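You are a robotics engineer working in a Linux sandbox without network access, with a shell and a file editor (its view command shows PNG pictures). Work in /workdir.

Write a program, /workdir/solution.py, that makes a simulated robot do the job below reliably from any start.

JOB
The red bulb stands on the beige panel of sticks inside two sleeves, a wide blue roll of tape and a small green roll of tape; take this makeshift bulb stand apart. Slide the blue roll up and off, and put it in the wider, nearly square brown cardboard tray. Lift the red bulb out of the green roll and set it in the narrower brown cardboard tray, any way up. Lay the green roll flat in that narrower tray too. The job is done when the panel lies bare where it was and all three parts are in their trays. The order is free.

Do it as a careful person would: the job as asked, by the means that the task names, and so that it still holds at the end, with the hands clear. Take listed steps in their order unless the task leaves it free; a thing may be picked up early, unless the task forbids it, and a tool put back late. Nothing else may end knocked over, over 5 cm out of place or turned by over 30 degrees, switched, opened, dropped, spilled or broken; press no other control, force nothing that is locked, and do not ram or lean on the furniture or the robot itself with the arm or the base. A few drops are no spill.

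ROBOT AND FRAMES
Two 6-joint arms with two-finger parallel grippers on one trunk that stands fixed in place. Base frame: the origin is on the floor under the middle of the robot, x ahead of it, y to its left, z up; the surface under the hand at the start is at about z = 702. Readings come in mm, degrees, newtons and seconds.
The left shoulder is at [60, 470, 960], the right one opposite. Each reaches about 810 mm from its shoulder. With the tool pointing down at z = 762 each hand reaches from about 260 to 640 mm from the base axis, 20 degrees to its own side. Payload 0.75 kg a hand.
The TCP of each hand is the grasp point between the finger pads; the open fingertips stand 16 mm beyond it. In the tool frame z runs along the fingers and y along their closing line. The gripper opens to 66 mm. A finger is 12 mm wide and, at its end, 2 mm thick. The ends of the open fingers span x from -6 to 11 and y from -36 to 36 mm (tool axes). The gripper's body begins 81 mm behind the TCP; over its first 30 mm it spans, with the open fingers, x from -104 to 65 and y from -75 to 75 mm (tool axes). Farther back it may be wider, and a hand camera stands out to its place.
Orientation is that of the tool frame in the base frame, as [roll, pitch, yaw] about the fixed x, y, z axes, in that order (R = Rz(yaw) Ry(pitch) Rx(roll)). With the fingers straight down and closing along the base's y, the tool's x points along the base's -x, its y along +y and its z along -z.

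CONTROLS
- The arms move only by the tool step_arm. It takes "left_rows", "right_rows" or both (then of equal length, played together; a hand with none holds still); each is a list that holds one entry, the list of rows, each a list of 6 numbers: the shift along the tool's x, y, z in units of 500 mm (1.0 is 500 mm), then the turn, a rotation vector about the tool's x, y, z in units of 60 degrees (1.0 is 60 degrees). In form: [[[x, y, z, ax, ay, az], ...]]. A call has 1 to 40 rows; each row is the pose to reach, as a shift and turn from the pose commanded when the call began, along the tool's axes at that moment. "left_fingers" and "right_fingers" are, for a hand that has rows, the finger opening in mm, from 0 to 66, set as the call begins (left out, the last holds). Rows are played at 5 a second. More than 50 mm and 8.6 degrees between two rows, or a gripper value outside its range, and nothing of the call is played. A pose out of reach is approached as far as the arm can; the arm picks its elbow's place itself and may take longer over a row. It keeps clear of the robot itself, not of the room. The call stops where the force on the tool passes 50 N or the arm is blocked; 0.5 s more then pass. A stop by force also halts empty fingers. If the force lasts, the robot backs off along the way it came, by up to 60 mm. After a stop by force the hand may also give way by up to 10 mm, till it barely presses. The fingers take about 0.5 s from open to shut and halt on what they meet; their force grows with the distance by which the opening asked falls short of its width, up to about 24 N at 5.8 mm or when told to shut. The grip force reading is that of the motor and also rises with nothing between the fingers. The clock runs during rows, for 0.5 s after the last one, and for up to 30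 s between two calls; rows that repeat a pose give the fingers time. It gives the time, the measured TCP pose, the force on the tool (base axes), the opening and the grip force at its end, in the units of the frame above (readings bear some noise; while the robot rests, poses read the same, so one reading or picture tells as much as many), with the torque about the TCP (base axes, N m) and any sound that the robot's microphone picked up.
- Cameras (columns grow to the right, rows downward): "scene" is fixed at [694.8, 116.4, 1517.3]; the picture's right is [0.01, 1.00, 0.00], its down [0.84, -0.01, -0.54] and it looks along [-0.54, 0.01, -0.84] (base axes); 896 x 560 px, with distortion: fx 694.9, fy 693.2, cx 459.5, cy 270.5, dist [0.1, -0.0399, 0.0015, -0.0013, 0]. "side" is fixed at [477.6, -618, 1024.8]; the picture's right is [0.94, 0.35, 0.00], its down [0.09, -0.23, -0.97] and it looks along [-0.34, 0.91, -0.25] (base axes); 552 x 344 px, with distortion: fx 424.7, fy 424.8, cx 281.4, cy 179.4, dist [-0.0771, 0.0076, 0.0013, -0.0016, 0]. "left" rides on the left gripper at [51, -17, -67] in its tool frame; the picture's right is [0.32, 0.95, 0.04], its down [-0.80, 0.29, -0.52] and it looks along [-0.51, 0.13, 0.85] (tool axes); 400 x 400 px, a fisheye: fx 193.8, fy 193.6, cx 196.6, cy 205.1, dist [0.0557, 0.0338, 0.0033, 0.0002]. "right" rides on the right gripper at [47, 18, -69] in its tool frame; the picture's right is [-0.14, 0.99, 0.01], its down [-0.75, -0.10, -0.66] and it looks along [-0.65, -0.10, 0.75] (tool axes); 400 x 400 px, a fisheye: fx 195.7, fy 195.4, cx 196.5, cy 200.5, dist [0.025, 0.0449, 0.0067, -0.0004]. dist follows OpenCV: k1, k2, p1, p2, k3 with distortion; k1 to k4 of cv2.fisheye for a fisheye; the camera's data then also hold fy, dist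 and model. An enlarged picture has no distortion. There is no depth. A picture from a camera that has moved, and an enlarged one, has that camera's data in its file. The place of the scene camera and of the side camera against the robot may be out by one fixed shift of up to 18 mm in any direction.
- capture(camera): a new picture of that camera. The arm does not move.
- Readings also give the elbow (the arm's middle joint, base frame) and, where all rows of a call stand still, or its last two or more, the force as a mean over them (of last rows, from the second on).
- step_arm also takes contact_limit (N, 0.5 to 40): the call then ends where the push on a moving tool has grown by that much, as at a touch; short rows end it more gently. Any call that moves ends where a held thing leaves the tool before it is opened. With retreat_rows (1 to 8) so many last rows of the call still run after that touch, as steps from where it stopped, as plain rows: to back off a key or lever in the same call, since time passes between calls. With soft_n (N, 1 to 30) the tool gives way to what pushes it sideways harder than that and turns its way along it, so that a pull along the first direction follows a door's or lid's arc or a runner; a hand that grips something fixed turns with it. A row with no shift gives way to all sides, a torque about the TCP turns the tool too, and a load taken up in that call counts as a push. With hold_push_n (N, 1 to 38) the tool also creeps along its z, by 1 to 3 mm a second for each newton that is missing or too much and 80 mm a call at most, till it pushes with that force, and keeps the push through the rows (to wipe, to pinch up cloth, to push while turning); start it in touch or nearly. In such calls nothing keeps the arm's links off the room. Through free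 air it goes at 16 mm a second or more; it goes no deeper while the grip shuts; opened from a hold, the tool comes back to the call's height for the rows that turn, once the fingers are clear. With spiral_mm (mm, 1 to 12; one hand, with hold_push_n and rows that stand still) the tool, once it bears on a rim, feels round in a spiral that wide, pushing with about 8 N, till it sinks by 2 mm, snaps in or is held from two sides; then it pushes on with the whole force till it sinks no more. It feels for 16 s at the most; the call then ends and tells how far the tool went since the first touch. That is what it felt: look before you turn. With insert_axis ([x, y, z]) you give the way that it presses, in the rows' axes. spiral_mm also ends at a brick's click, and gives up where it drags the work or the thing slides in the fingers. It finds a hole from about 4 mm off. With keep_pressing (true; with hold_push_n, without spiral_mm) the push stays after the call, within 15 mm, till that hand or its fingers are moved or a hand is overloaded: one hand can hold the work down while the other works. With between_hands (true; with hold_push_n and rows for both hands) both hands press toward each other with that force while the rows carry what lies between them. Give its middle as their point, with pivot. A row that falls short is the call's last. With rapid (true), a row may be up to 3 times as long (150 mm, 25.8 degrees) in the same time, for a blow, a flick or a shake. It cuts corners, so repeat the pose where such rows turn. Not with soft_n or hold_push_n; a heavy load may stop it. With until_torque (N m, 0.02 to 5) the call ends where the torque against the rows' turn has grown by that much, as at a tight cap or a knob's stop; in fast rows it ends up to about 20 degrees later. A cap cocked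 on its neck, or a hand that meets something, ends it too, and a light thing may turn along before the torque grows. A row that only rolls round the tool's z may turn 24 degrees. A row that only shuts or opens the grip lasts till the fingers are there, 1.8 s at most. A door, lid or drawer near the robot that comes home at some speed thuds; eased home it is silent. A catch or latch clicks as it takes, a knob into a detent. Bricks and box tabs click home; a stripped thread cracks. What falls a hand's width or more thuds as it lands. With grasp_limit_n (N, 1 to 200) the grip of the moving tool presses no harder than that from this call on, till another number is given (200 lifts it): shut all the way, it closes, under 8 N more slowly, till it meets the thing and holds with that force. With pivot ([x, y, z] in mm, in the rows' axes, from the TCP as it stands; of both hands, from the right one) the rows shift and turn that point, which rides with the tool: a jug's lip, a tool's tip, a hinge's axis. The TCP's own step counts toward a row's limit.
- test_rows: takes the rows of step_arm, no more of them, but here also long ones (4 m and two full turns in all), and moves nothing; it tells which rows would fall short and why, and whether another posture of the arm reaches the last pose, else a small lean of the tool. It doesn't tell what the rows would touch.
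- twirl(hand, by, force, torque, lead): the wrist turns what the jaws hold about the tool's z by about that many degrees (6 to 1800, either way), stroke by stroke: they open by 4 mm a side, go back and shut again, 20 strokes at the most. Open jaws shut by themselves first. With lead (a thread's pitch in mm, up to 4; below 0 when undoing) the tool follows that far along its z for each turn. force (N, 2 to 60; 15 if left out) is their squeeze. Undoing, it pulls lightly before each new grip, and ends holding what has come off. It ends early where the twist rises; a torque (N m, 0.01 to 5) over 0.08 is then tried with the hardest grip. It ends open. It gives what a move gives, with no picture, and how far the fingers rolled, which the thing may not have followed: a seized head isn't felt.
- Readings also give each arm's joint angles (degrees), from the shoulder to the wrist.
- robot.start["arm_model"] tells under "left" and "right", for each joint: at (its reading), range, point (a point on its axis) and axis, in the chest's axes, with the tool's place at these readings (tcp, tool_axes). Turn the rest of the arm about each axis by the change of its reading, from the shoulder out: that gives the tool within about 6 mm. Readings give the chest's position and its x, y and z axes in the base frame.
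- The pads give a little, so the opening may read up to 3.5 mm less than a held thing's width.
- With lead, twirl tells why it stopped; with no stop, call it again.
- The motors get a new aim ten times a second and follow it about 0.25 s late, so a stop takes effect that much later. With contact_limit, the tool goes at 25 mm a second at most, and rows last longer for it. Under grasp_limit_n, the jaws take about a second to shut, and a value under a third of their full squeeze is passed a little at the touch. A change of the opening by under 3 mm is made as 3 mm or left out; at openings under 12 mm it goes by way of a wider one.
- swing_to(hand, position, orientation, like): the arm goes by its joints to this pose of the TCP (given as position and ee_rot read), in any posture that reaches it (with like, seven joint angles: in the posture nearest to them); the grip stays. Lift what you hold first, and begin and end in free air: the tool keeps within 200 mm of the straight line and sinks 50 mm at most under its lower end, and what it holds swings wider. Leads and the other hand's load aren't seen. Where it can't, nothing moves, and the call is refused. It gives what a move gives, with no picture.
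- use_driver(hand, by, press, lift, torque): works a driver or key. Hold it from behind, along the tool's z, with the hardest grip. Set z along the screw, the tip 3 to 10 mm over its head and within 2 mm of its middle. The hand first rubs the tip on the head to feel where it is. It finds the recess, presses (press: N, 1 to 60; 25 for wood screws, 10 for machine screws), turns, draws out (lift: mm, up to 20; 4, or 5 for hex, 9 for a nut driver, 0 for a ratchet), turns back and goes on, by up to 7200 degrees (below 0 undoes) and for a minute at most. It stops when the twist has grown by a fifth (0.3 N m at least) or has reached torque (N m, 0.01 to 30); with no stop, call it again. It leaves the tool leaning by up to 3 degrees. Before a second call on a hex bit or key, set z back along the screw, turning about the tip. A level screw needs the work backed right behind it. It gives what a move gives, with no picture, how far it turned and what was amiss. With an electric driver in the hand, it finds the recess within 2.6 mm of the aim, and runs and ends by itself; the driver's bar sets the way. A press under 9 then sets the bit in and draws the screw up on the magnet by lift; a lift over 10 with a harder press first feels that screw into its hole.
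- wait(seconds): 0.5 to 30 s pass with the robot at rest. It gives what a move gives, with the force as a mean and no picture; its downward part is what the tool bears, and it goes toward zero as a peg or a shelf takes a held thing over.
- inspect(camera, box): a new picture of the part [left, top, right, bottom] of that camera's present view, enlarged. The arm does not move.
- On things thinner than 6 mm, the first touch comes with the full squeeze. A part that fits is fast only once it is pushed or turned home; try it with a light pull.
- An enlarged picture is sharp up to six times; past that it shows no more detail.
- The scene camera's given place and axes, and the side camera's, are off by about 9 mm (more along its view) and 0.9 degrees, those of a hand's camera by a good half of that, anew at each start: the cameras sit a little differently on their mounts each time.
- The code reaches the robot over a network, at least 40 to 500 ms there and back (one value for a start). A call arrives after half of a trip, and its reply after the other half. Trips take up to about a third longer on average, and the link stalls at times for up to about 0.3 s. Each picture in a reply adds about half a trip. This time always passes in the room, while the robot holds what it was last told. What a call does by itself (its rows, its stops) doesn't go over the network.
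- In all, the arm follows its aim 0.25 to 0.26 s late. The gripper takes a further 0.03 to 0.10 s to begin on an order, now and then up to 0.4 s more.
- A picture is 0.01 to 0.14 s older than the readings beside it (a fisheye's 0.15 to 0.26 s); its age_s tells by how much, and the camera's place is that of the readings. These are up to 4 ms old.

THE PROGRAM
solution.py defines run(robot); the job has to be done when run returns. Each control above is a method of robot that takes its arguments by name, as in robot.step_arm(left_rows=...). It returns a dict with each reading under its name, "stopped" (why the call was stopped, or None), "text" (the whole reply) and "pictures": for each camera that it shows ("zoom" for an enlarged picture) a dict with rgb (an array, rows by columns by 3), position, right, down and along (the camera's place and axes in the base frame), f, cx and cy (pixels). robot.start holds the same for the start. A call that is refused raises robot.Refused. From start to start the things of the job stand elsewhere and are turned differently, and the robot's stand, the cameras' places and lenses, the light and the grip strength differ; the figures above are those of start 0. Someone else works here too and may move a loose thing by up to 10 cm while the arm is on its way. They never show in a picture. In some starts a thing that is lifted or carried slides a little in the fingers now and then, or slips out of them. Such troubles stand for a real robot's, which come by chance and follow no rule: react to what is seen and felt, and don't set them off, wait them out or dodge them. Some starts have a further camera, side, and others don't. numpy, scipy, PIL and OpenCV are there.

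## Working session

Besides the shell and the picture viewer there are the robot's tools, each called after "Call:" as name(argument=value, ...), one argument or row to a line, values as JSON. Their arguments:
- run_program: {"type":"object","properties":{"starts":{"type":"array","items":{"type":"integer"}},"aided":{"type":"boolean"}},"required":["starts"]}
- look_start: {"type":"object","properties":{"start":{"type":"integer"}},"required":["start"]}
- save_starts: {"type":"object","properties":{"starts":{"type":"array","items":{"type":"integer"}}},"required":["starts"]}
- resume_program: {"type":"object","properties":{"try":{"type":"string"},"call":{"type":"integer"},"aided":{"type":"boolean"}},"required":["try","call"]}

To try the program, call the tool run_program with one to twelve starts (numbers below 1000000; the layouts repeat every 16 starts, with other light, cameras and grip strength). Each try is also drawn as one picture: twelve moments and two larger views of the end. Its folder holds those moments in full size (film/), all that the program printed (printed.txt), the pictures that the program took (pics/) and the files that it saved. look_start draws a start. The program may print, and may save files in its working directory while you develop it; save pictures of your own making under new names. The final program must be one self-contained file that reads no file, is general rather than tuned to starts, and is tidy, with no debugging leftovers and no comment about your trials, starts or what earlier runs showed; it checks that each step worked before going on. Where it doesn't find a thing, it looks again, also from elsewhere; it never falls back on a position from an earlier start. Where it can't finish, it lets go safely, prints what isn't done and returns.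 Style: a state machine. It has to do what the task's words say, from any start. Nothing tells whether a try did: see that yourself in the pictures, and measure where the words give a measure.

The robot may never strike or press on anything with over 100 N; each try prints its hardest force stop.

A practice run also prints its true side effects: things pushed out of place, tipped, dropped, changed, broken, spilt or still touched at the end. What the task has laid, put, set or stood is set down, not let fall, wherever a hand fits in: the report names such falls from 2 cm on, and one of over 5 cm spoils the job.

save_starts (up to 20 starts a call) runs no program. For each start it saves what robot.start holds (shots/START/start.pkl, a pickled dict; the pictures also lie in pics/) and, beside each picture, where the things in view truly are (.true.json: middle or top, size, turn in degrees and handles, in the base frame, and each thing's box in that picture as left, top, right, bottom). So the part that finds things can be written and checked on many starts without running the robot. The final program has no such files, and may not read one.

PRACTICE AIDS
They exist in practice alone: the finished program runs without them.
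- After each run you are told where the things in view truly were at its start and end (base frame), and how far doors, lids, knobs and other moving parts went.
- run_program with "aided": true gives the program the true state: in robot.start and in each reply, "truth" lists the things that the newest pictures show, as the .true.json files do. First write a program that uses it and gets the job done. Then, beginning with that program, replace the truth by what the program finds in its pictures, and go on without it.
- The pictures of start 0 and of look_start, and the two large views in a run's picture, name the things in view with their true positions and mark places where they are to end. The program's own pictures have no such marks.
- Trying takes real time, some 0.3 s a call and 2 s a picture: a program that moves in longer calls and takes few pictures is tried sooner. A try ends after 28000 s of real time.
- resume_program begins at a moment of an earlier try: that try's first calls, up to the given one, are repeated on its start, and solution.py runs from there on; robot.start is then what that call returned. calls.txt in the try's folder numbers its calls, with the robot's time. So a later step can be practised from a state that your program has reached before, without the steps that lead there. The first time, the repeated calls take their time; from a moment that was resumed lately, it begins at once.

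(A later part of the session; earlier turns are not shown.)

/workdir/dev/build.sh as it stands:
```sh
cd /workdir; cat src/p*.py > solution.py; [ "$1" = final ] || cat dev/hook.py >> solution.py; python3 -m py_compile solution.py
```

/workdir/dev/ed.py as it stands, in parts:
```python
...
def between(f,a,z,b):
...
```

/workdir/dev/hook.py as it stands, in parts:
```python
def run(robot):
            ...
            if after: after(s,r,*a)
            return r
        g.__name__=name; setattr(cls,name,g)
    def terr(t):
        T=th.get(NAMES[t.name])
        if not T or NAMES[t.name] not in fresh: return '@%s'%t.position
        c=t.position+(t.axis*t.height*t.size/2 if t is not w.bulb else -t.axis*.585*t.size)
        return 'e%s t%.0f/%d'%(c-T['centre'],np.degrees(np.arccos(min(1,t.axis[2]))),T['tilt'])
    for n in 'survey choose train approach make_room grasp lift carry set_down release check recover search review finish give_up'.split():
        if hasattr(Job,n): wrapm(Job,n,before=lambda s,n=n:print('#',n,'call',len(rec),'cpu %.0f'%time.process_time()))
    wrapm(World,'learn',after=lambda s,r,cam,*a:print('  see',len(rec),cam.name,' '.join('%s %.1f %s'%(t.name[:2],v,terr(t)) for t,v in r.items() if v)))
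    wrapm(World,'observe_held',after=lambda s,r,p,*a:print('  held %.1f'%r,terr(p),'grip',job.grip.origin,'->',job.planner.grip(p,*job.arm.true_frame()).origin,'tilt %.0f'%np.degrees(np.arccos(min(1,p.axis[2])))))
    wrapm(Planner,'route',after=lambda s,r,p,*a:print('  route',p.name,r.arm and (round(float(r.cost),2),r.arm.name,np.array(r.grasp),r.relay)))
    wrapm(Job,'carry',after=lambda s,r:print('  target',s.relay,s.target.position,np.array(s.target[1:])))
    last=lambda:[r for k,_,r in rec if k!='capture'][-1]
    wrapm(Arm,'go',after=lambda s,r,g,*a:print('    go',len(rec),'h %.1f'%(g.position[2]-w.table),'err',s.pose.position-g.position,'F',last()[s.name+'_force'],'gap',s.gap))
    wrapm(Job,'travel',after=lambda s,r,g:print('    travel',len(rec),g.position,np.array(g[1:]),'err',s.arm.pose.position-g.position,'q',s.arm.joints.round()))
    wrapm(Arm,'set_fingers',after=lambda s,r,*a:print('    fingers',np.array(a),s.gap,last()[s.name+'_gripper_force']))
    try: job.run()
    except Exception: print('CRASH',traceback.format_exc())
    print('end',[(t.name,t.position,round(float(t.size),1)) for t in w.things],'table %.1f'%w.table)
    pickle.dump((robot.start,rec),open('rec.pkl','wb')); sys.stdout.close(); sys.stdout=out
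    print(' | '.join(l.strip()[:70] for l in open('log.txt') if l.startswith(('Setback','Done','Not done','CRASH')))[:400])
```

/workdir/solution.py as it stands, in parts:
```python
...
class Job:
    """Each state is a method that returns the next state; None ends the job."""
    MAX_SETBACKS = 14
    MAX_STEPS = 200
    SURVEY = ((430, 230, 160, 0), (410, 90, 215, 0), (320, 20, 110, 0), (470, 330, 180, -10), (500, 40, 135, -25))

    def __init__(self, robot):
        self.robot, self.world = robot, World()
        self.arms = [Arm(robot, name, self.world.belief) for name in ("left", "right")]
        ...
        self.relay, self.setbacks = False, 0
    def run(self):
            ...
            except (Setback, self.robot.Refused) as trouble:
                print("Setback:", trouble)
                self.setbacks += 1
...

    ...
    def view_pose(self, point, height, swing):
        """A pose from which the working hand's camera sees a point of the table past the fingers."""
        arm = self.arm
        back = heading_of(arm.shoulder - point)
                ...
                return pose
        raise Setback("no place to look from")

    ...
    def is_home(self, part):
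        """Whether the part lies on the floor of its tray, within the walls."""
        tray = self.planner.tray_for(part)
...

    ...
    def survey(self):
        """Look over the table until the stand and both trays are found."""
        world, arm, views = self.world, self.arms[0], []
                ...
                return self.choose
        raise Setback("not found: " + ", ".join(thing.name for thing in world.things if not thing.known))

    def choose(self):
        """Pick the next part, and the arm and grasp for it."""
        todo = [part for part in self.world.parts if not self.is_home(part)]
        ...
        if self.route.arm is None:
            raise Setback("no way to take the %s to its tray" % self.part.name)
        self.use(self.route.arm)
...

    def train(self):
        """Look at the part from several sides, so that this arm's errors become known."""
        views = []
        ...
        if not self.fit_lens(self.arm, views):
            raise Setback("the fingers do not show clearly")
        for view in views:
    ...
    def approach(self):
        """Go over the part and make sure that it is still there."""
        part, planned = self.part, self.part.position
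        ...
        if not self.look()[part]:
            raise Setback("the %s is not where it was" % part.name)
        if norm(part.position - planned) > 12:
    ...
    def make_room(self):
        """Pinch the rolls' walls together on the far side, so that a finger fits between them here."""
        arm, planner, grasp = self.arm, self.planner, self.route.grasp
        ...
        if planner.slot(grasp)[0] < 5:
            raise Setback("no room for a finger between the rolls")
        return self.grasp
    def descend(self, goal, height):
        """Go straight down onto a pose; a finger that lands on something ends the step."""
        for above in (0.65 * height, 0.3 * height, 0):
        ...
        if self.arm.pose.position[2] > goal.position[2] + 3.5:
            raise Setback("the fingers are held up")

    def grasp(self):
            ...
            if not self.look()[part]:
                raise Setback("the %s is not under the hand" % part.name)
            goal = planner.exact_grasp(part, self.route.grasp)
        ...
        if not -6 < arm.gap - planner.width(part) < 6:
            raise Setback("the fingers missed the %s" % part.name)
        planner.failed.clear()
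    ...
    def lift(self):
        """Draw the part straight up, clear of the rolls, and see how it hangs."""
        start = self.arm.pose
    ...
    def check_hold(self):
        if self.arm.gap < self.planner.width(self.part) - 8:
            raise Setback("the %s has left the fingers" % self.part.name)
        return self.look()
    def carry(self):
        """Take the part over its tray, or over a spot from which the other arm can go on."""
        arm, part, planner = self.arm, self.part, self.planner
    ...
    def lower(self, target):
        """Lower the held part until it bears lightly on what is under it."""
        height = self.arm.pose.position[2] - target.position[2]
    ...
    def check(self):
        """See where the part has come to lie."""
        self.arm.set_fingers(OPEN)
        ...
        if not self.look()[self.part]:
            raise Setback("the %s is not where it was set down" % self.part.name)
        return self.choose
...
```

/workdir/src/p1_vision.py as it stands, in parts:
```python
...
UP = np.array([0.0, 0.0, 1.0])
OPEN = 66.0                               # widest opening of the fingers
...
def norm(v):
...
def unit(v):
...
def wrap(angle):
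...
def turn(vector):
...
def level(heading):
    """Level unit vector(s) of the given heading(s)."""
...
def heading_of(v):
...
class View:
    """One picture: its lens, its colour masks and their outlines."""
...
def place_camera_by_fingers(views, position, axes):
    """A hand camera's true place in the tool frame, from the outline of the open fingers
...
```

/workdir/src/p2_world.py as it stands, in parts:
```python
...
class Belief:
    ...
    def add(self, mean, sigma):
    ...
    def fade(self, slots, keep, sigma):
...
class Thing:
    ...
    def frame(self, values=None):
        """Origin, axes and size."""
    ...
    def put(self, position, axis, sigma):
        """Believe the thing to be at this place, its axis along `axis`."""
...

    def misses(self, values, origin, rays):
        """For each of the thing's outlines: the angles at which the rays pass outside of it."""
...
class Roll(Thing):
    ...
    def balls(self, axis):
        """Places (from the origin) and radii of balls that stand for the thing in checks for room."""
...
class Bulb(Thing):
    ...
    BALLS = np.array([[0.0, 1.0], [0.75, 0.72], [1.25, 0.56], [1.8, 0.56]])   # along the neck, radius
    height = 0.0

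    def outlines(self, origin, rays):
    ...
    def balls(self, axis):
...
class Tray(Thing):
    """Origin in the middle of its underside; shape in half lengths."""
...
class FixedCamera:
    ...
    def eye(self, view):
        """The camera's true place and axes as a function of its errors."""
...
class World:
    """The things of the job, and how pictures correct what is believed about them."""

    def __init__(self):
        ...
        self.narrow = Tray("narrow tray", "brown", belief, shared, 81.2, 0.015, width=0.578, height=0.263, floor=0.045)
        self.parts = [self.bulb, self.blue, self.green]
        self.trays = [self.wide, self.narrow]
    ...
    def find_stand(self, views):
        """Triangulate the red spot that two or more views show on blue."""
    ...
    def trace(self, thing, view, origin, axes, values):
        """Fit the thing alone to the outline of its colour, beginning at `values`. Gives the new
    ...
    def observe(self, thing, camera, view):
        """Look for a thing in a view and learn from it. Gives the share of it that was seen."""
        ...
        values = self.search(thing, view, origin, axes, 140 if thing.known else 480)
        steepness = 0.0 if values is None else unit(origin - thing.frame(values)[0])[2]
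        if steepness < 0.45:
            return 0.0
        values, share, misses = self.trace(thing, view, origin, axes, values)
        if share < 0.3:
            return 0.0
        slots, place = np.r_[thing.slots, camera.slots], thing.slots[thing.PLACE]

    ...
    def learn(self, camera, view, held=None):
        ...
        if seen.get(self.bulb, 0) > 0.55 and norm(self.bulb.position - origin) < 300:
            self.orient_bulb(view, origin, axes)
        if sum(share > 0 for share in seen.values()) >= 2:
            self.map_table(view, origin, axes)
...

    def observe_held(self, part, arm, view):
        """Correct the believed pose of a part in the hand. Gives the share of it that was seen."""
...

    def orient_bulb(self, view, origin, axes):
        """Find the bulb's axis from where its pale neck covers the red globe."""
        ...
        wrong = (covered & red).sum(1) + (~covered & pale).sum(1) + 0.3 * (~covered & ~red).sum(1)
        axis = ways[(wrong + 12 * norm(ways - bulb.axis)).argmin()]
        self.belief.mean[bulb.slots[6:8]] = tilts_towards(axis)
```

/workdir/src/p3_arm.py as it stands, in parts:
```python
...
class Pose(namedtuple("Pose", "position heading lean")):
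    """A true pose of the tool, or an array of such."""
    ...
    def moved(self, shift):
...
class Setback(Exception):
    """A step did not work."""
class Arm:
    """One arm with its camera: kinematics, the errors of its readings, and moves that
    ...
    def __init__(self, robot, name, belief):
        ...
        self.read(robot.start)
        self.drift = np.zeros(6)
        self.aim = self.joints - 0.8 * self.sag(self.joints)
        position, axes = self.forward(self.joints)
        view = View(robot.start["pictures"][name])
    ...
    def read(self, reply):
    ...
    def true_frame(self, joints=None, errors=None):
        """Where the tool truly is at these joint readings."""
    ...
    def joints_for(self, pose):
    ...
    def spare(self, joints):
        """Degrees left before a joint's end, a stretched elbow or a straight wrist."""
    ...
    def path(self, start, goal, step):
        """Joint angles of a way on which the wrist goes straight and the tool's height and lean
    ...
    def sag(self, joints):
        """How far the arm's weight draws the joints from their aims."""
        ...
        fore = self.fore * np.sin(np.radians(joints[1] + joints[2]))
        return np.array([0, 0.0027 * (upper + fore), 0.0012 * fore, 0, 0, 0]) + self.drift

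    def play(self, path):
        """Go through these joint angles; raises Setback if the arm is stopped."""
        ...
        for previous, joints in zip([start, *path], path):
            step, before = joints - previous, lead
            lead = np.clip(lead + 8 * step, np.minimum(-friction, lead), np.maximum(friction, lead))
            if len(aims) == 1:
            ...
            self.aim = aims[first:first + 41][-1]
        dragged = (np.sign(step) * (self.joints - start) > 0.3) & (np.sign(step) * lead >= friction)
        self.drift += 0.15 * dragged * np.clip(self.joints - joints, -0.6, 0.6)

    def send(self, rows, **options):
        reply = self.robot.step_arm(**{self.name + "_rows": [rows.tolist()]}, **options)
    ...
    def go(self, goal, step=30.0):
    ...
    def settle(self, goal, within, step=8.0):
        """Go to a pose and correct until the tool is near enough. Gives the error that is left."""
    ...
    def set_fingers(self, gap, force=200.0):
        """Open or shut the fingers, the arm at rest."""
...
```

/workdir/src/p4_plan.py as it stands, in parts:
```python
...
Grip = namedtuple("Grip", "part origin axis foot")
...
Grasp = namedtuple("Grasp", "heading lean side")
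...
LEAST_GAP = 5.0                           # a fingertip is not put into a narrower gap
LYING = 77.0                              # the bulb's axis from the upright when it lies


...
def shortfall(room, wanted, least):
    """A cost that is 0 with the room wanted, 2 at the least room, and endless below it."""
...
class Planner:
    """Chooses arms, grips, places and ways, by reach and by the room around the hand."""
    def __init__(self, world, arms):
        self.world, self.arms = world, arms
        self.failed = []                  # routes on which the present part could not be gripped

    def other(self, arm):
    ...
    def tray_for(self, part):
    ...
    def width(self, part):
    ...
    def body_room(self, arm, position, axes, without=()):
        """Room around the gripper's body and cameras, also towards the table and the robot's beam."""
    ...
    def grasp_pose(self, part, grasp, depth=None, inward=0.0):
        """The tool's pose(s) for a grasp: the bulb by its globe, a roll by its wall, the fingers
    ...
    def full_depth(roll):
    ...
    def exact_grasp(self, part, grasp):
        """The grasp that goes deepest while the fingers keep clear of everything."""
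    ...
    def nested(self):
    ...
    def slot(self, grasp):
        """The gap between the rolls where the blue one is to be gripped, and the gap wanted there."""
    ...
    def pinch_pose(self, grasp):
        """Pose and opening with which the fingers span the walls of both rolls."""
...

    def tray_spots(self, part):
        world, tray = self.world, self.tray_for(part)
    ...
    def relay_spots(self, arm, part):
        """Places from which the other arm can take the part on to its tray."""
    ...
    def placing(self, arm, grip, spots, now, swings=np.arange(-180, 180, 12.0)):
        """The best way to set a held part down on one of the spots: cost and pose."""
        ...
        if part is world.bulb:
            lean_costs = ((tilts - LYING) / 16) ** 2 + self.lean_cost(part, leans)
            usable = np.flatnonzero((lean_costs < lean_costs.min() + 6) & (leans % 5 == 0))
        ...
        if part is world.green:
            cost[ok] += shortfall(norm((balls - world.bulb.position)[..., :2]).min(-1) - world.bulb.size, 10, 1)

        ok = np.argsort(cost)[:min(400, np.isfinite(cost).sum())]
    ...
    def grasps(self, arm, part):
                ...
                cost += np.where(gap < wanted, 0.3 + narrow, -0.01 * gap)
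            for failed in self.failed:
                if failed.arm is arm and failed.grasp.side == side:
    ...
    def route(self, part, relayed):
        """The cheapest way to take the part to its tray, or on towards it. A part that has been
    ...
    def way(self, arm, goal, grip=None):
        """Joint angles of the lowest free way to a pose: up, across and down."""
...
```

View /workdir/pics/p.png

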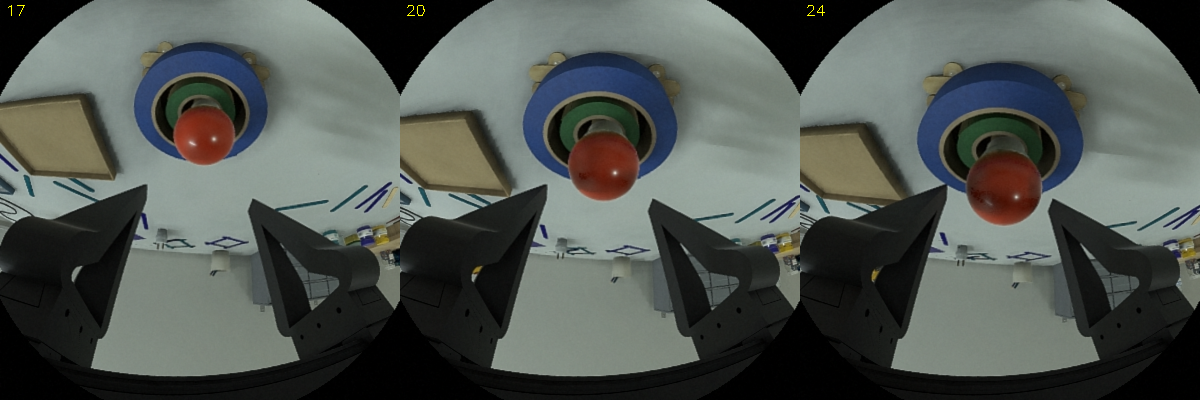

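```bash
cd /workdir && python3 - <<'E'
import sys,re; sys.path.insert(0,'dev'); from ed import *
# ---- observation
sub(2,"""        steepness = 0.0 if values is None else unit(origin - thing.frame(values)[0])[2]
        if steepness < 0.45:
            return 0.0
        values, share, misses = self.trace(thing, view, origin, axes, values)
        if share < 0.3:
            return 0.0
""","""        least = 0.3
        if values is None:
            values, least = thing.values, 0.7
        sight = origin - thing.frame(values)[0]
        steepness = unit(sight)[2] + 0.3 * (norm(sight) < 150 and thing in self.parts)
        if steepness < 0.45:
            return 0.0
        values, share, misses = self.trace(thing, view, origin, axes, values)
        if share < least:
            return 0.0
""")
sub(2,"            self.orient_bulb(view, origin, axes)\n        if sum(","            self.orient_bulb(view, origin, axes, resting=True)\n        if sum(")
sub(2,"                self.orient_bulb(view, origin, axes)\n        return share","                self.orient_bulb(view, origin, axes, resting=False)\n        return share")
sub(2,"def orient_bulb(self, view, origin, axes):","def orient_bulb(self, view, origin, axes, resting):")
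sub(2,"""        axis = ways[(wrong + 12 * norm(ways - bulb.axis)).argmin()]
""","""        tilts = np.degrees(np.arccos(np.clip(ways[:, 2], -1, 1)))
        unsteady = resting * np.minimum(np.minimum(tilts, np.abs(tilts - bulb.LYING)), 15)
        axis = ways[(wrong + unsteady + 12 * norm(ways - bulb.axis)).argmin()]
""")
sub(2,"    height = 0.0\n","    LYING = 77.0                          # the axis from the upright when the bulb lies\n    height = 0.0\n")
sub(4,"LYING = 77.0                              # the bulb's axis from the upright when it lies\n","")
sub(4,"(tilts - LYING)","(tilts - part.LYING)")
sub(4,"""            cost[ok] += shortfall(norm((balls - world.bulb.position)[..., :2]).min(-1) - world.bulb.size, 10, 1)
""","""            places, radii = world.bulb.balls(world.bulb.axis)
            apart = norm((spots.points[spot[ok], None] - world.bulb.position - places)[..., :2]) - radii
            cost[ok] += shortfall(apart.min(-1) - part.size, 16, 1)
""")
sub(2,"""        self.parts = [self.bulb""","""        self.panel = Tray("panel", "brown", belief, shared, 51.0, 0.03, width=1.0, height=0.07, floor=0.07)
        self.parts = [self.bulb""")
sub(2,"""    def observe_held(self""",'''    def panel_shift(self, camera, view):
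        """How far the bare panel lies from where the stand stood; None if it does not show."""
        self.panel.put(np.r_[self.stand[:2], self.table], UP, self.panel.LOOSE)
        self.panel.known = True
        if self.observe(self.panel, camera, view) < 0.5:
            return None
        return norm((self.panel.position - self.stand)[:2])

    def observe_held(self''')
# ---- controller
sub(3,"""        self.drift = np.zeros(6)
        self.aim = self.joints - 0.8 * self.sag(self.joints)
""","""        self.aim, self.doubt = self.joints - 0.8 * self.sag(self.joints), 0.15
""")
sub(3," + self.drift\n","\n")
between(3,"        dragged = (np.sign(step)","    def send(","""        # The commanded pose cannot be read back; where the arm comes to rest tells of it.
        dragged = (np.abs(lead) >= friction) | (self.doubt > 0.5)
        self.aim = self.aim + dragged * self.doubt * np.clip(self.joints - path[-1], -4 * self.doubt, 4 * self.doubt)
        self.doubt = max(0.15, 0.6 * self.doubt)

""")
sub(3,"            self.aim = self.joints\n","            self.aim, self.doubt = self.joints - self.sag(self.joints), 0.8\n")
sub(3,"""            step, before = joints - previous, lead
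            lead = np.clip(lead + 8 * step,""","""            before = lead
            lead = np.clip(lead + 8 * (joints - previous),""")
sub(4,"""    def tray_spots(self""",'''    def clamped(self, grip):
        """The grip once the pads have centred the part and set a roll's wall square to themselves."""
        square = np.eye(3)
        if grip.part is not self.world.bulb:
            square = turn(np.degrees(np.cross(grip.axis, unit(grip.axis * [1, 0, 1]))))
        foot = grip.foot * [1, 0, 1]
        return Grip(grip.part, foot + square @ (grip.origin - grip.foot), square @ grip.axis, foot)

    def tray_spots(self''')
E
cat > src/p5_job.py <<'E'


# ------------------------------------------------------------- state machine

class Job:
    """Each state is a method that returns the next state; None ends the job.

    survey > choose > (train) > approach > (make_room) > grasp > lift > carry > set_down > release
    > check > choose ... > review > finish. A setback leads to recover, too many of them to give_up.
    """
    MAX_SETBACKS = 16
    MAX_STEPS = 240
    # Where the hand looks from at first: x, y to the arm's own side, heading and lean.
    SURVEY = ((430, 230, 160, 0), (410, 90, 215, 0), (320, 20, 110, 0), (470, 330, 180, -10), (500, 40, 135, -25))

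    def __init__(self, robot):
        self.robot, self.world = robot, World()
        self.arms = [Arm(robot, name, self.world.belief) for name in ("left", "right")]
        self.scene = FixedCamera("scene", self.world.belief)
        self.planner = Planner(self.world, self.arms)
        self.arm, self.parked, self.trained, self.relayed = self.arms[0], set(), set(), set()
        self.part = self.route = self.grip = self.source = self.target = None
        self.relay, self.setbacks, self.panel_shift = False, 0, None

    def run(self):
        state, steps = self.survey, 0
        while state:
            steps += 1
            if steps > self.MAX_STEPS or self.setbacks >= self.MAX_SETBACKS:
                state = self.give_up
            try:
                state = state()
            except (Setback, self.robot.Refused) as trouble:
                print("Setback:", trouble)
                self.setbacks += 1
                state = self.recover

    # --- looking

    def take(self, camera):
        return View(self.robot.capture(camera=camera.name)["pictures"][camera.name])

    def look(self, camera=None):
        """Learn from a new picture, by default the working hand's. Gives the share seen of each thing."""
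        camera, grip = camera or self.arm, self.grip
        view = self.take(camera)
        seen = self.world.learn(camera, view, grip and grip.part)
        if grip and camera is self.arm:
            self.put_where_held(0.5)
            seen[grip.part] = self.world.observe_held(grip.part, camera, view)
            self.grip = self.planner.grip(grip.part, *camera.true_frame())
        return seen

    def view_pose(self, point, height, swing=None):
        """A pose from which the working hand's camera sees a point of the table past the fingers.
        `swing` is the hand's heading from the way back to its shoulder; by default it is kept."""
        arm, now = self.arm, self.arm.pose
        back = heading_of(arm.shoulder - point)
        if swing is None:
            swing = np.clip(wrap(now.heading - heading_of(arm.shoulder - now.position)), -140, 140)
        for short in np.arange(0, 400, 15):
            lean = min(short / 2, 25) if abs(swing) > 90 else 0.0
            position = np.r_[point[:2], self.world.table + height] + (short - 2 * lean) * level(back)
            pose = Pose(position - (25 - lean) * level(back + swing), back + swing, lean)
            if arm.spare(arm.joints_for(pose)) > 5 and self.planner.body_room(arm, pose.position, pose.axes) > 20:
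                return pose
        raise Setback("no place to look from")

    def fit_lens(self, arm, views):
        if arm.lens is None:
            arm.lens = place_camera_by_fingers(views, *arm.mount)
        return arm.lens is not None

    def put_where_held(self, doubt):
        position, axes = self.arm.true_frame()
        part = self.grip.part
        part.put(position + axes @ self.grip.origin, axes @ self.grip.axis, doubt * np.array(part.LOOSE))

    def holds(self):
        return self.arm.gap > self.planner.width(self.part) - 8

    def check_hold(self):
        if not self.holds():
            raise Setback("the %s has left the fingers" % self.part.name)
        return self.look()

    def is_home(self, part):
        """Whether the part lies on the floor of its tray, within the walls."""
        tray = self.planner.tray_for(part)
        if not (part.known and tray.known):
            return False
        places, radii = part.balls(part.axis)
        room = tray.room(part.position + places)
        over_floor = part.position[2] - tray.position[2] - tray.floor * tray.size
        if part is self.world.bulb:
            return room[0] > radii[0] - 6 and room.min() > 0 and (over_floor + places[:, 2] - radii).min() < 5
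        return room.min() > -2.5 and over_floor < 4.5 and part.axis[2] > np.cos(np.radians(7))

    def to_do(self):
        return [part for part in self.world.parts if not self.is_home(part)]

    # --- moving

    def travel(self, goal):
        self.parked.discard(self.arm)
        self.arm.play(self.planner.way(self.arm, goal, self.grip))

    def park(self, arm):
        if arm not in self.parked:
            place = np.array([330, 0.92 * arm.shoulder[1], max(1020, self.world.table + 220)])
            arm.play(self.planner.way(arm, Pose(place, 180.0, 0.0)))
            self.parked.add(arm)

    def use(self, arm):
        self.park(self.planner.other(arm))
        self.arm = arm

    def descend(self, goal, height):
        """Go straight down onto a pose; a finger that lands on something ends the step."""
        for above in (0.65 * height, 0.3 * height, 0):
            self.arm.go(goal.moved(above * UP), 4)
        if self.arm.pose.position[2] > goal.position[2] + 1.5:
            self.arm.go(goal, 4)
        if self.arm.pose.position[2] > goal.position[2] + 4:
            raise Setback("the fingers are held up")

    def lower(self, target):
        """Lower the held part until it bears lightly on what is under it."""
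        height = self.arm.pose.position[2] - target.position[2]
        for above in (0.5 * height, 4, -1.5):
            self.arm.go(target.moved(above * UP), 4)

    def rise(self, height):
        """Go straight up, gently at first."""
        start = self.arm.pose
        self.arm.go(start.moved(12 * UP), 4)
        self.arm.go(start.moved(height * UP), 8)

    def let_go(self):
        if self.grip:
            self.put_where_held(0.3)
        self.grip = None
        self.arm.set_fingers(min(OPEN, self.arm.gap + 11))

    # --- states of the plain course

    def survey(self):
        """Look over the table until the stand and both trays are found."""
        world, arm = self.world, self.arms[self.setbacks % 2]
        self.use(arm)
        own, unread = [], [(self.scene, self.take(self.scene))]
        mirror = np.sign(arm.shoulder[1])
        for x, y, heading, lean in self.SURVEY:
            self.travel(Pose(np.array([x, mirror * y, 1020.0]), mirror * heading, lean))
            own.append(self.take(arm))
            unread.append((arm, own[-1]))
            if len(own) < 3 or not self.fit_lens(arm, own):
                continue
            unread.append((self.scene, self.take(self.scene)))
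            if world.bulb.known or world.find_stand([view for _, view in unread]):
                while unread:
                    world.learn(*unread.pop(0))
                if all(thing.known for thing in world.things):
                    return self.choose
        raise Setback("not found: " + ", ".join(thing.name for thing in world.things if not thing.known))

    def choose(self):
        """Pick the next part, and the arm and grasp for it."""
        to_do = self.to_do()
        if not to_do:
            return self.review
        self.part = to_do[0]
        self.route = self.planner.route(self.part, self.part in self.relayed)
        if self.route.arm is None:
            raise Setback("no way to take the %s to its tray" % self.part.name)
        self.use(self.route.arm)
        return self.approach if self.arm in self.trained else self.train

    def train(self):
        """Look at the part from several sides, so that this arm's errors become known."""
        views = []
        self.arm.set_fingers(OPEN)
        last = np.sign(wrap(self.route.grasp.heading - heading_of(self.arm.shoulder - self.part.position))) or 1
        for height, swing in ((190, -60 * last), (130, 20 * last), (150, 130 * last)):
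            self.travel(self.view_pose(self.part.position, height, swing))
            views.append(self.take(self.arm))
        if not self.fit_lens(self.arm, views):
            raise Setback("the fingers do not show clearly")
        for view in views:
            self.world.learn(self.arm, view)
        self.trained.add(self.arm)
        return self.choose

    def approach(self):
        """Go over the part and make sure that it is still there."""
        part, planner, grasp = self.part, self.planner, self.route.grasp
        planned = part.position
        self.travel(planner.grasp_pose(part, grasp).moved(60 * UP))
        self.arm.set_fingers(OPEN)
        if not self.look()[part]:
            raise Setback("the %s is not where it was" % part.name)
        if norm(part.position - planned) > 12 or self.is_home(part):
            return self.choose
        planner.tried.append(self.route)
        if part is self.world.blue and planner.nested():
            gap, wanted = planner.slot(grasp)
            if gap < wanted and np.isfinite(planner.pinch(self.arm, grasp)[0]):
                return self.make_room
            if gap < LEAST_GAP:
                return self.choose
        return self.grasp

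    def make_room(self):
        """Pinch the rolls' walls together on the far side, so that a finger fits between them here."""
        arm, planner, grasp = self.arm, self.planner, self.route.grasp
        blue, green = self.world.blue, self.world.green
        pinch = Grasp(grasp.heading, planner.pinch(arm, grasp)[1], -grasp.side)
        arm.settle(planner.pinch_pose(pinch)[0].moved(32 * UP), 3)
        self.look()
        pose, opening = planner.pinch_pose(pinch)
        arm.set_fingers(opening)
        self.descend(pose, 28)
        arm.set_fingers(0, 6)
        self.let_go()
        self.rise(32)
        shift = (blue.hole * blue.size - green.size) * grasp.side * level(grasp.heading - 90.0)
        green.nudge(4, blue.position + shift - green.position)
        blue.nudge(4)
        arm.set_fingers(OPEN)
        arm.go(planner.grasp_pose(blue, grasp).moved(45 * UP), 15)
        self.look()
        if planner.slot(grasp)[0] < LEAST_GAP:
            raise Setback("no room for a finger between the rolls")
        return self.grasp

    def grasp(self):
        """Line the fingers up by the hand's camera, go down and grip."""
        arm, part, planner, grasp = self.arm, self.part, self.planner, self.route.grasp
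        planned, clear = part.position, 14 if part is self.world.bulb else planner.full_depth(part) + 6
        arm.settle(planner.exact_grasp(part, grasp).moved((clear + 16) * UP), 4)
        self.look()
        arm.set_fingers(planner.opening(part))
        for _ in range(2):
            if norm(part.position - planned) > 10:
                return self.choose
            arm.settle(planner.exact_grasp(part, grasp).moved(clear * UP), 1.5)
            if not self.look()[part]:
                raise Setback("the %s is not under the hand" % part.name)
            goal = planner.exact_grasp(part, grasp)
            aside = norm((arm.pose.position - goal.position)[:2])
            if aside < 1.5:
                break
        if aside > 6:
            return self.choose
        self.descend(goal, clear)
        grip = planner.grip(part, *arm.true_frame())
        arm.set_fingers(0, 14 if part is self.world.bulb else 200)
        if abs(arm.gap - planner.width(part)) > 6:
            raise Setback("the fingers missed the %s" % part.name)
        if self.source is None:
            self.world.stand = self.world.green.position
        planner.tried.clear()
        self.grip, self.source = planner.clamped(grip), arm.pose
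        return self.lift

    def lift(self):
        """Draw the part straight up, clear of the rolls, and see how it hangs."""
        for part in self.world.parts:
            part.nudge(2)
        self.rise(38)
        self.check_hold()
        return self.carry

    def carry(self):
        """Take the part over its tray, or over a spot from which the other arm can go on."""
        arm, part, planner = self.arm, self.part, self.planner
        direct, relayed = (planner.placing(arm, self.grip, spots, arm.pose.heading)
                           for spots in (planner.tray_spots(part), planner.relay_spots(arm, part)))
        self.relay = relayed[0] < direct[0] and (self.route.relay or np.isinf(direct[0]))
        cost, self.target = relayed if self.relay else direct
        if np.isinf(cost):
            return self.put_back
        self.travel(self.target.moved(40 * UP))
        return self.set_down

    def set_down(self):
        """Line the part up by the hand's camera and lower it."""
        arm, part, planner = self.arm, self.part, self.planner
        tray = planner.tray_for(part)
        for above in (tray.height * tray.size + 6, None):
            if not self.check_hold()[tray] and not self.relay:
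                raise Setback("the %s is not where it was" % tray.name)
            spots = planner.relay_spots(arm, part) if self.relay else planner.tray_spots(part)
            away = norm((spots.points - part.position)[:, :2])
            spots = spots._replace(costs=spots.costs + np.where(away < 20, away / 40, np.inf))
            cost, target = planner.placing(arm, self.grip, spots, self.target.heading, [0.0])
            if np.isinf(cost):
                return self.carry
            if above:
                arm.settle(target.moved(above * UP), 2)
        self.lower(target)
        return self.release

    def release(self):
        self.let_go()
        if self.relay:
            self.relayed.add(self.part)
        self.rise(55)
        return self.check

    def check(self):
        """See where the part has come to lie."""
        self.arm.set_fingers(OPEN)
        self.look()
        self.travel(self.view_pose(self.part.position, 125))
        if not self.look()[self.part]:
            raise Setback("the %s is not where it was set down" % self.part.name)
        return self.choose

    def review(self):
        """Look at the panel and into both trays once more."""
        world = self.world
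        self.travel(self.view_pose(world.stand, 170))
        view = self.take(self.arm)
        seen = world.learn(self.arm, view)
        self.panel_shift = world.panel_shift(self.arm, view)
        for part in world.parts:
            tray = self.planner.tray_for(part)
            if min(seen[part], seen[tray]) < 0.7:
                self.travel(self.view_pose(tray.position, 170))
                seen = self.look()
            if not (seen[part] and seen[tray]):
                self.part = part
                raise Setback("the %s does not show in the %s" % (part.name, tray.name))
        return self.choose if self.to_do() else self.finish

    def finish(self):
        for arm in self.arms:
            self.park(arm)
        if self.panel_shift is None or self.panel_shift > 25:
            print("All three parts lie in their trays, but the panel was not seen to lie where it was.")
        else:
            print("Done: the panel lies bare where it was, and all three parts lie in their trays.")

    # --- states for trouble

    def recover(self):
        """Let things come to rest, keep what is still held, and get clear."""
        arm, part, world = self.arm, self.part, self.world
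        if part is None:
            return self.survey
        arm.read(self.robot.wait(seconds=2.0))
        if self.grip and not self.holds():
            self.put_where_held(1.0)
            rest = 3 + part.size * (part is world.bulb)
            part.put(np.r_[part.position[:2], world.table + rest], UP, part.LOOSE)
            self.grip = None
        if not self.grip:
            self.let_go()
        self.rise(max(14, world.table + 75 - arm.pose.position[2]))
        return self.seek_tray if self.grip else self.search

    def seek_tray(self):
        """With a part in the hand, look for its tray: from here, then from where the part was taken."""
        tray = self.planner.tray_for(self.part)
        for pose in (None, self.source.moved(55 * UP)):
            if pose:
                self.travel(pose)
            if max(self.look(self.scene)[tray], self.check_hold()[tray]) > 0.55:
                return self.carry
        return self.put_back

    def put_back(self):
        """Set the part down where it was taken."""
        self.travel(self.source.moved(38 * UP))
        self.arm.settle(self.source.moved(30 * UP), 2)
        self.lower(self.source)
        self.let_go()
        self.planner.tried.append(self.route)
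        raise Setback("the %s had to be put back" % self.part.name)

    def search(self):
        """Find the part and its tray again, with the fixed camera and from several sides."""
        self.look(self.scene)
        self.arm.set_fingers(OPEN)
        if self.arm.lens is None:
            return self.survey
        for thing in (self.planner.tray_for(self.part), self.part):
            for height, swing in ((160, None), (230, 100), (230, -100)):
                self.travel(self.view_pose(thing.position, height, swing))
                if self.look()[thing] > 0.55:
                    break
            else:
                thing.known = False
                return self.survey
        return self.choose

    def give_up(self):
        """Set down what is held, take the hands away and tell what is left."""
        to_do = [part.name for part in self.world.parts if not self.is_home(part) or self.grip and part is self.part]
        steps = [self.let_go, lambda: self.rise(50)] + [lambda arm=arm: self.park(arm) for arm in self.arms]
        if self.grip and self.holds():
            steps[:1] = [self.put_back, self.drop_gently]
        for step in steps:
            try:
                step()
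            except (Setback, self.robot.Refused) as trouble:
                print("Setback:", trouble)
        print("Not done. Not in its tray:", ", ".join(to_do) or "none, but that could not be checked")

    def drop_gently(self):
        """If the part is still held, lower it on the spot and let go."""
        if self.grip:
            pose = self.arm.pose
            self.lower(pose.moved((self.source.position[2] - pose.position[2]) * UP))
            self.let_go()


def run(robot):
    Job(robot).run()
E
python3 - <<'E'
import sys; sys.path.insert(0,'/workdir/dev'); from ed import *
s=open('/workdir/src/p4_plan.py').read().replace("self.failed = []                  #","self.tried = []                   #").replace("for failed in self.failed","for tried in self.tried").replace("failed.","tried."); open('/workdir/src/p4_plan.py','w').write(s)
sub(2,'''    def misses(self, values, origin''','''    def nudge(self, sigma, shift=np.zeros(3)):
        """Allow for the thing having been pushed a little."""
        self.belief.fade(self.slots[3:5], 1.0, sigma)
        self.belief.mean[self.slots[3:5]] += shift[:2]

    def misses(self, values, origin''')
sub(5,"if world.bulb.known or world.find_stand","if world.stand is not None or world.find_stand")
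h=open('/workdir/dev/hook.py').read().replace("recover search","recover seek_tray put_back search").replace("'Done',","'Done','All three',").replace("print('end',","print('panel',job.panel_shift); print('end',"); open('/workdir/dev/hook.py','w').write(h)
E
sh dev/build.sh
```

```text
(no output)
```

Call:
run_program(
  starts=[13],
  aided=true,
)

```text
start 13: the program ran to its end; ended at 354 s after 194 calls; force stops 0; side effects: none; picture: runs/014_start13/film.png
truly, at the start (base frame, mm): masking tape middle [544.0, 88.0, 752.0], turned 19.0 degrees; stick tray middle [574.0, -110.0, 743.0], turned -97.0 degrees; red night bulb middle [539.0, 88.0, 774.0], turned 69.0 degrees; bulb tray top [395.0, -191.0, 740.0], turned 95.0 degrees; insulating tape middle [539.0, 88.0, 749.0], turned -123.0 degrees; bulb tray middle [395.0, -191.0, 747.0], turned 95.0 degrees; stick panel middle [539.0, 88.0, 738.0], turned -97.0 degrees
truly, at the end (base frame, mm): masking tape middle [576.0, -116.0, 752.0], turned 46.0 degrees; stick tray middle [574.0, -110.0, 743.0], turned -97.0 degrees; red night bulb middle [392.0, -156.0, 759.0], turned -111.0 degrees; bulb tray top [395.0, -191.0, 740.0], turned 95.0 degrees; insulating tape middle [392.0, -228.0, 749.0], turned 78.0 degrees; bulb tray middle [395.0, -191.0, 747.0], turned 95.0 degrees; wooden peg middle [572.0, -547.0, 741.0], turned -85.0 degrees; beige peg jaw middle [580.0, -544.0, 741.0], turned to -0.0 degrees (shut 0.0, open 19.0); hot glue stick middle [634.0, -392.0, 745.0], turned -98.0 degrees; wooden peg middle [614.0, -561.0, 741.0], turned -105.0 degrees; brown peg jaw middle [623.0, -560.0, 741.0], turned to -0.0 degrees (shut 0.0, open 19.0); hot glue stick middle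 [650.0, -396.0, 745.0], turned -96.0 degrees; refill tray middle [659.0, -397.0, 744.0], turned -97.0 degrees; hot glue stick middle [666.0, -399.0, 745.0], turned -98.0 degrees; popsicle stick middle [671.0, 442.0, 737.0], turned -31.0 degrees; hot glue stick middle [683.0, -398.0, 745.0], turned -96.0 degrees
truly, parts that move: beige peg jaw turns from 0 (shut) to 19 (open) degrees: -0 at the start, -0 to -0 on the way, -0 at the end; brown peg jaw turns from 0 (shut) to 19 (open) degrees: -0 at the start, -0 to -0 on the way, -0 at the end
Done: the panel lies bare where it was, and all three parts lie in the
```

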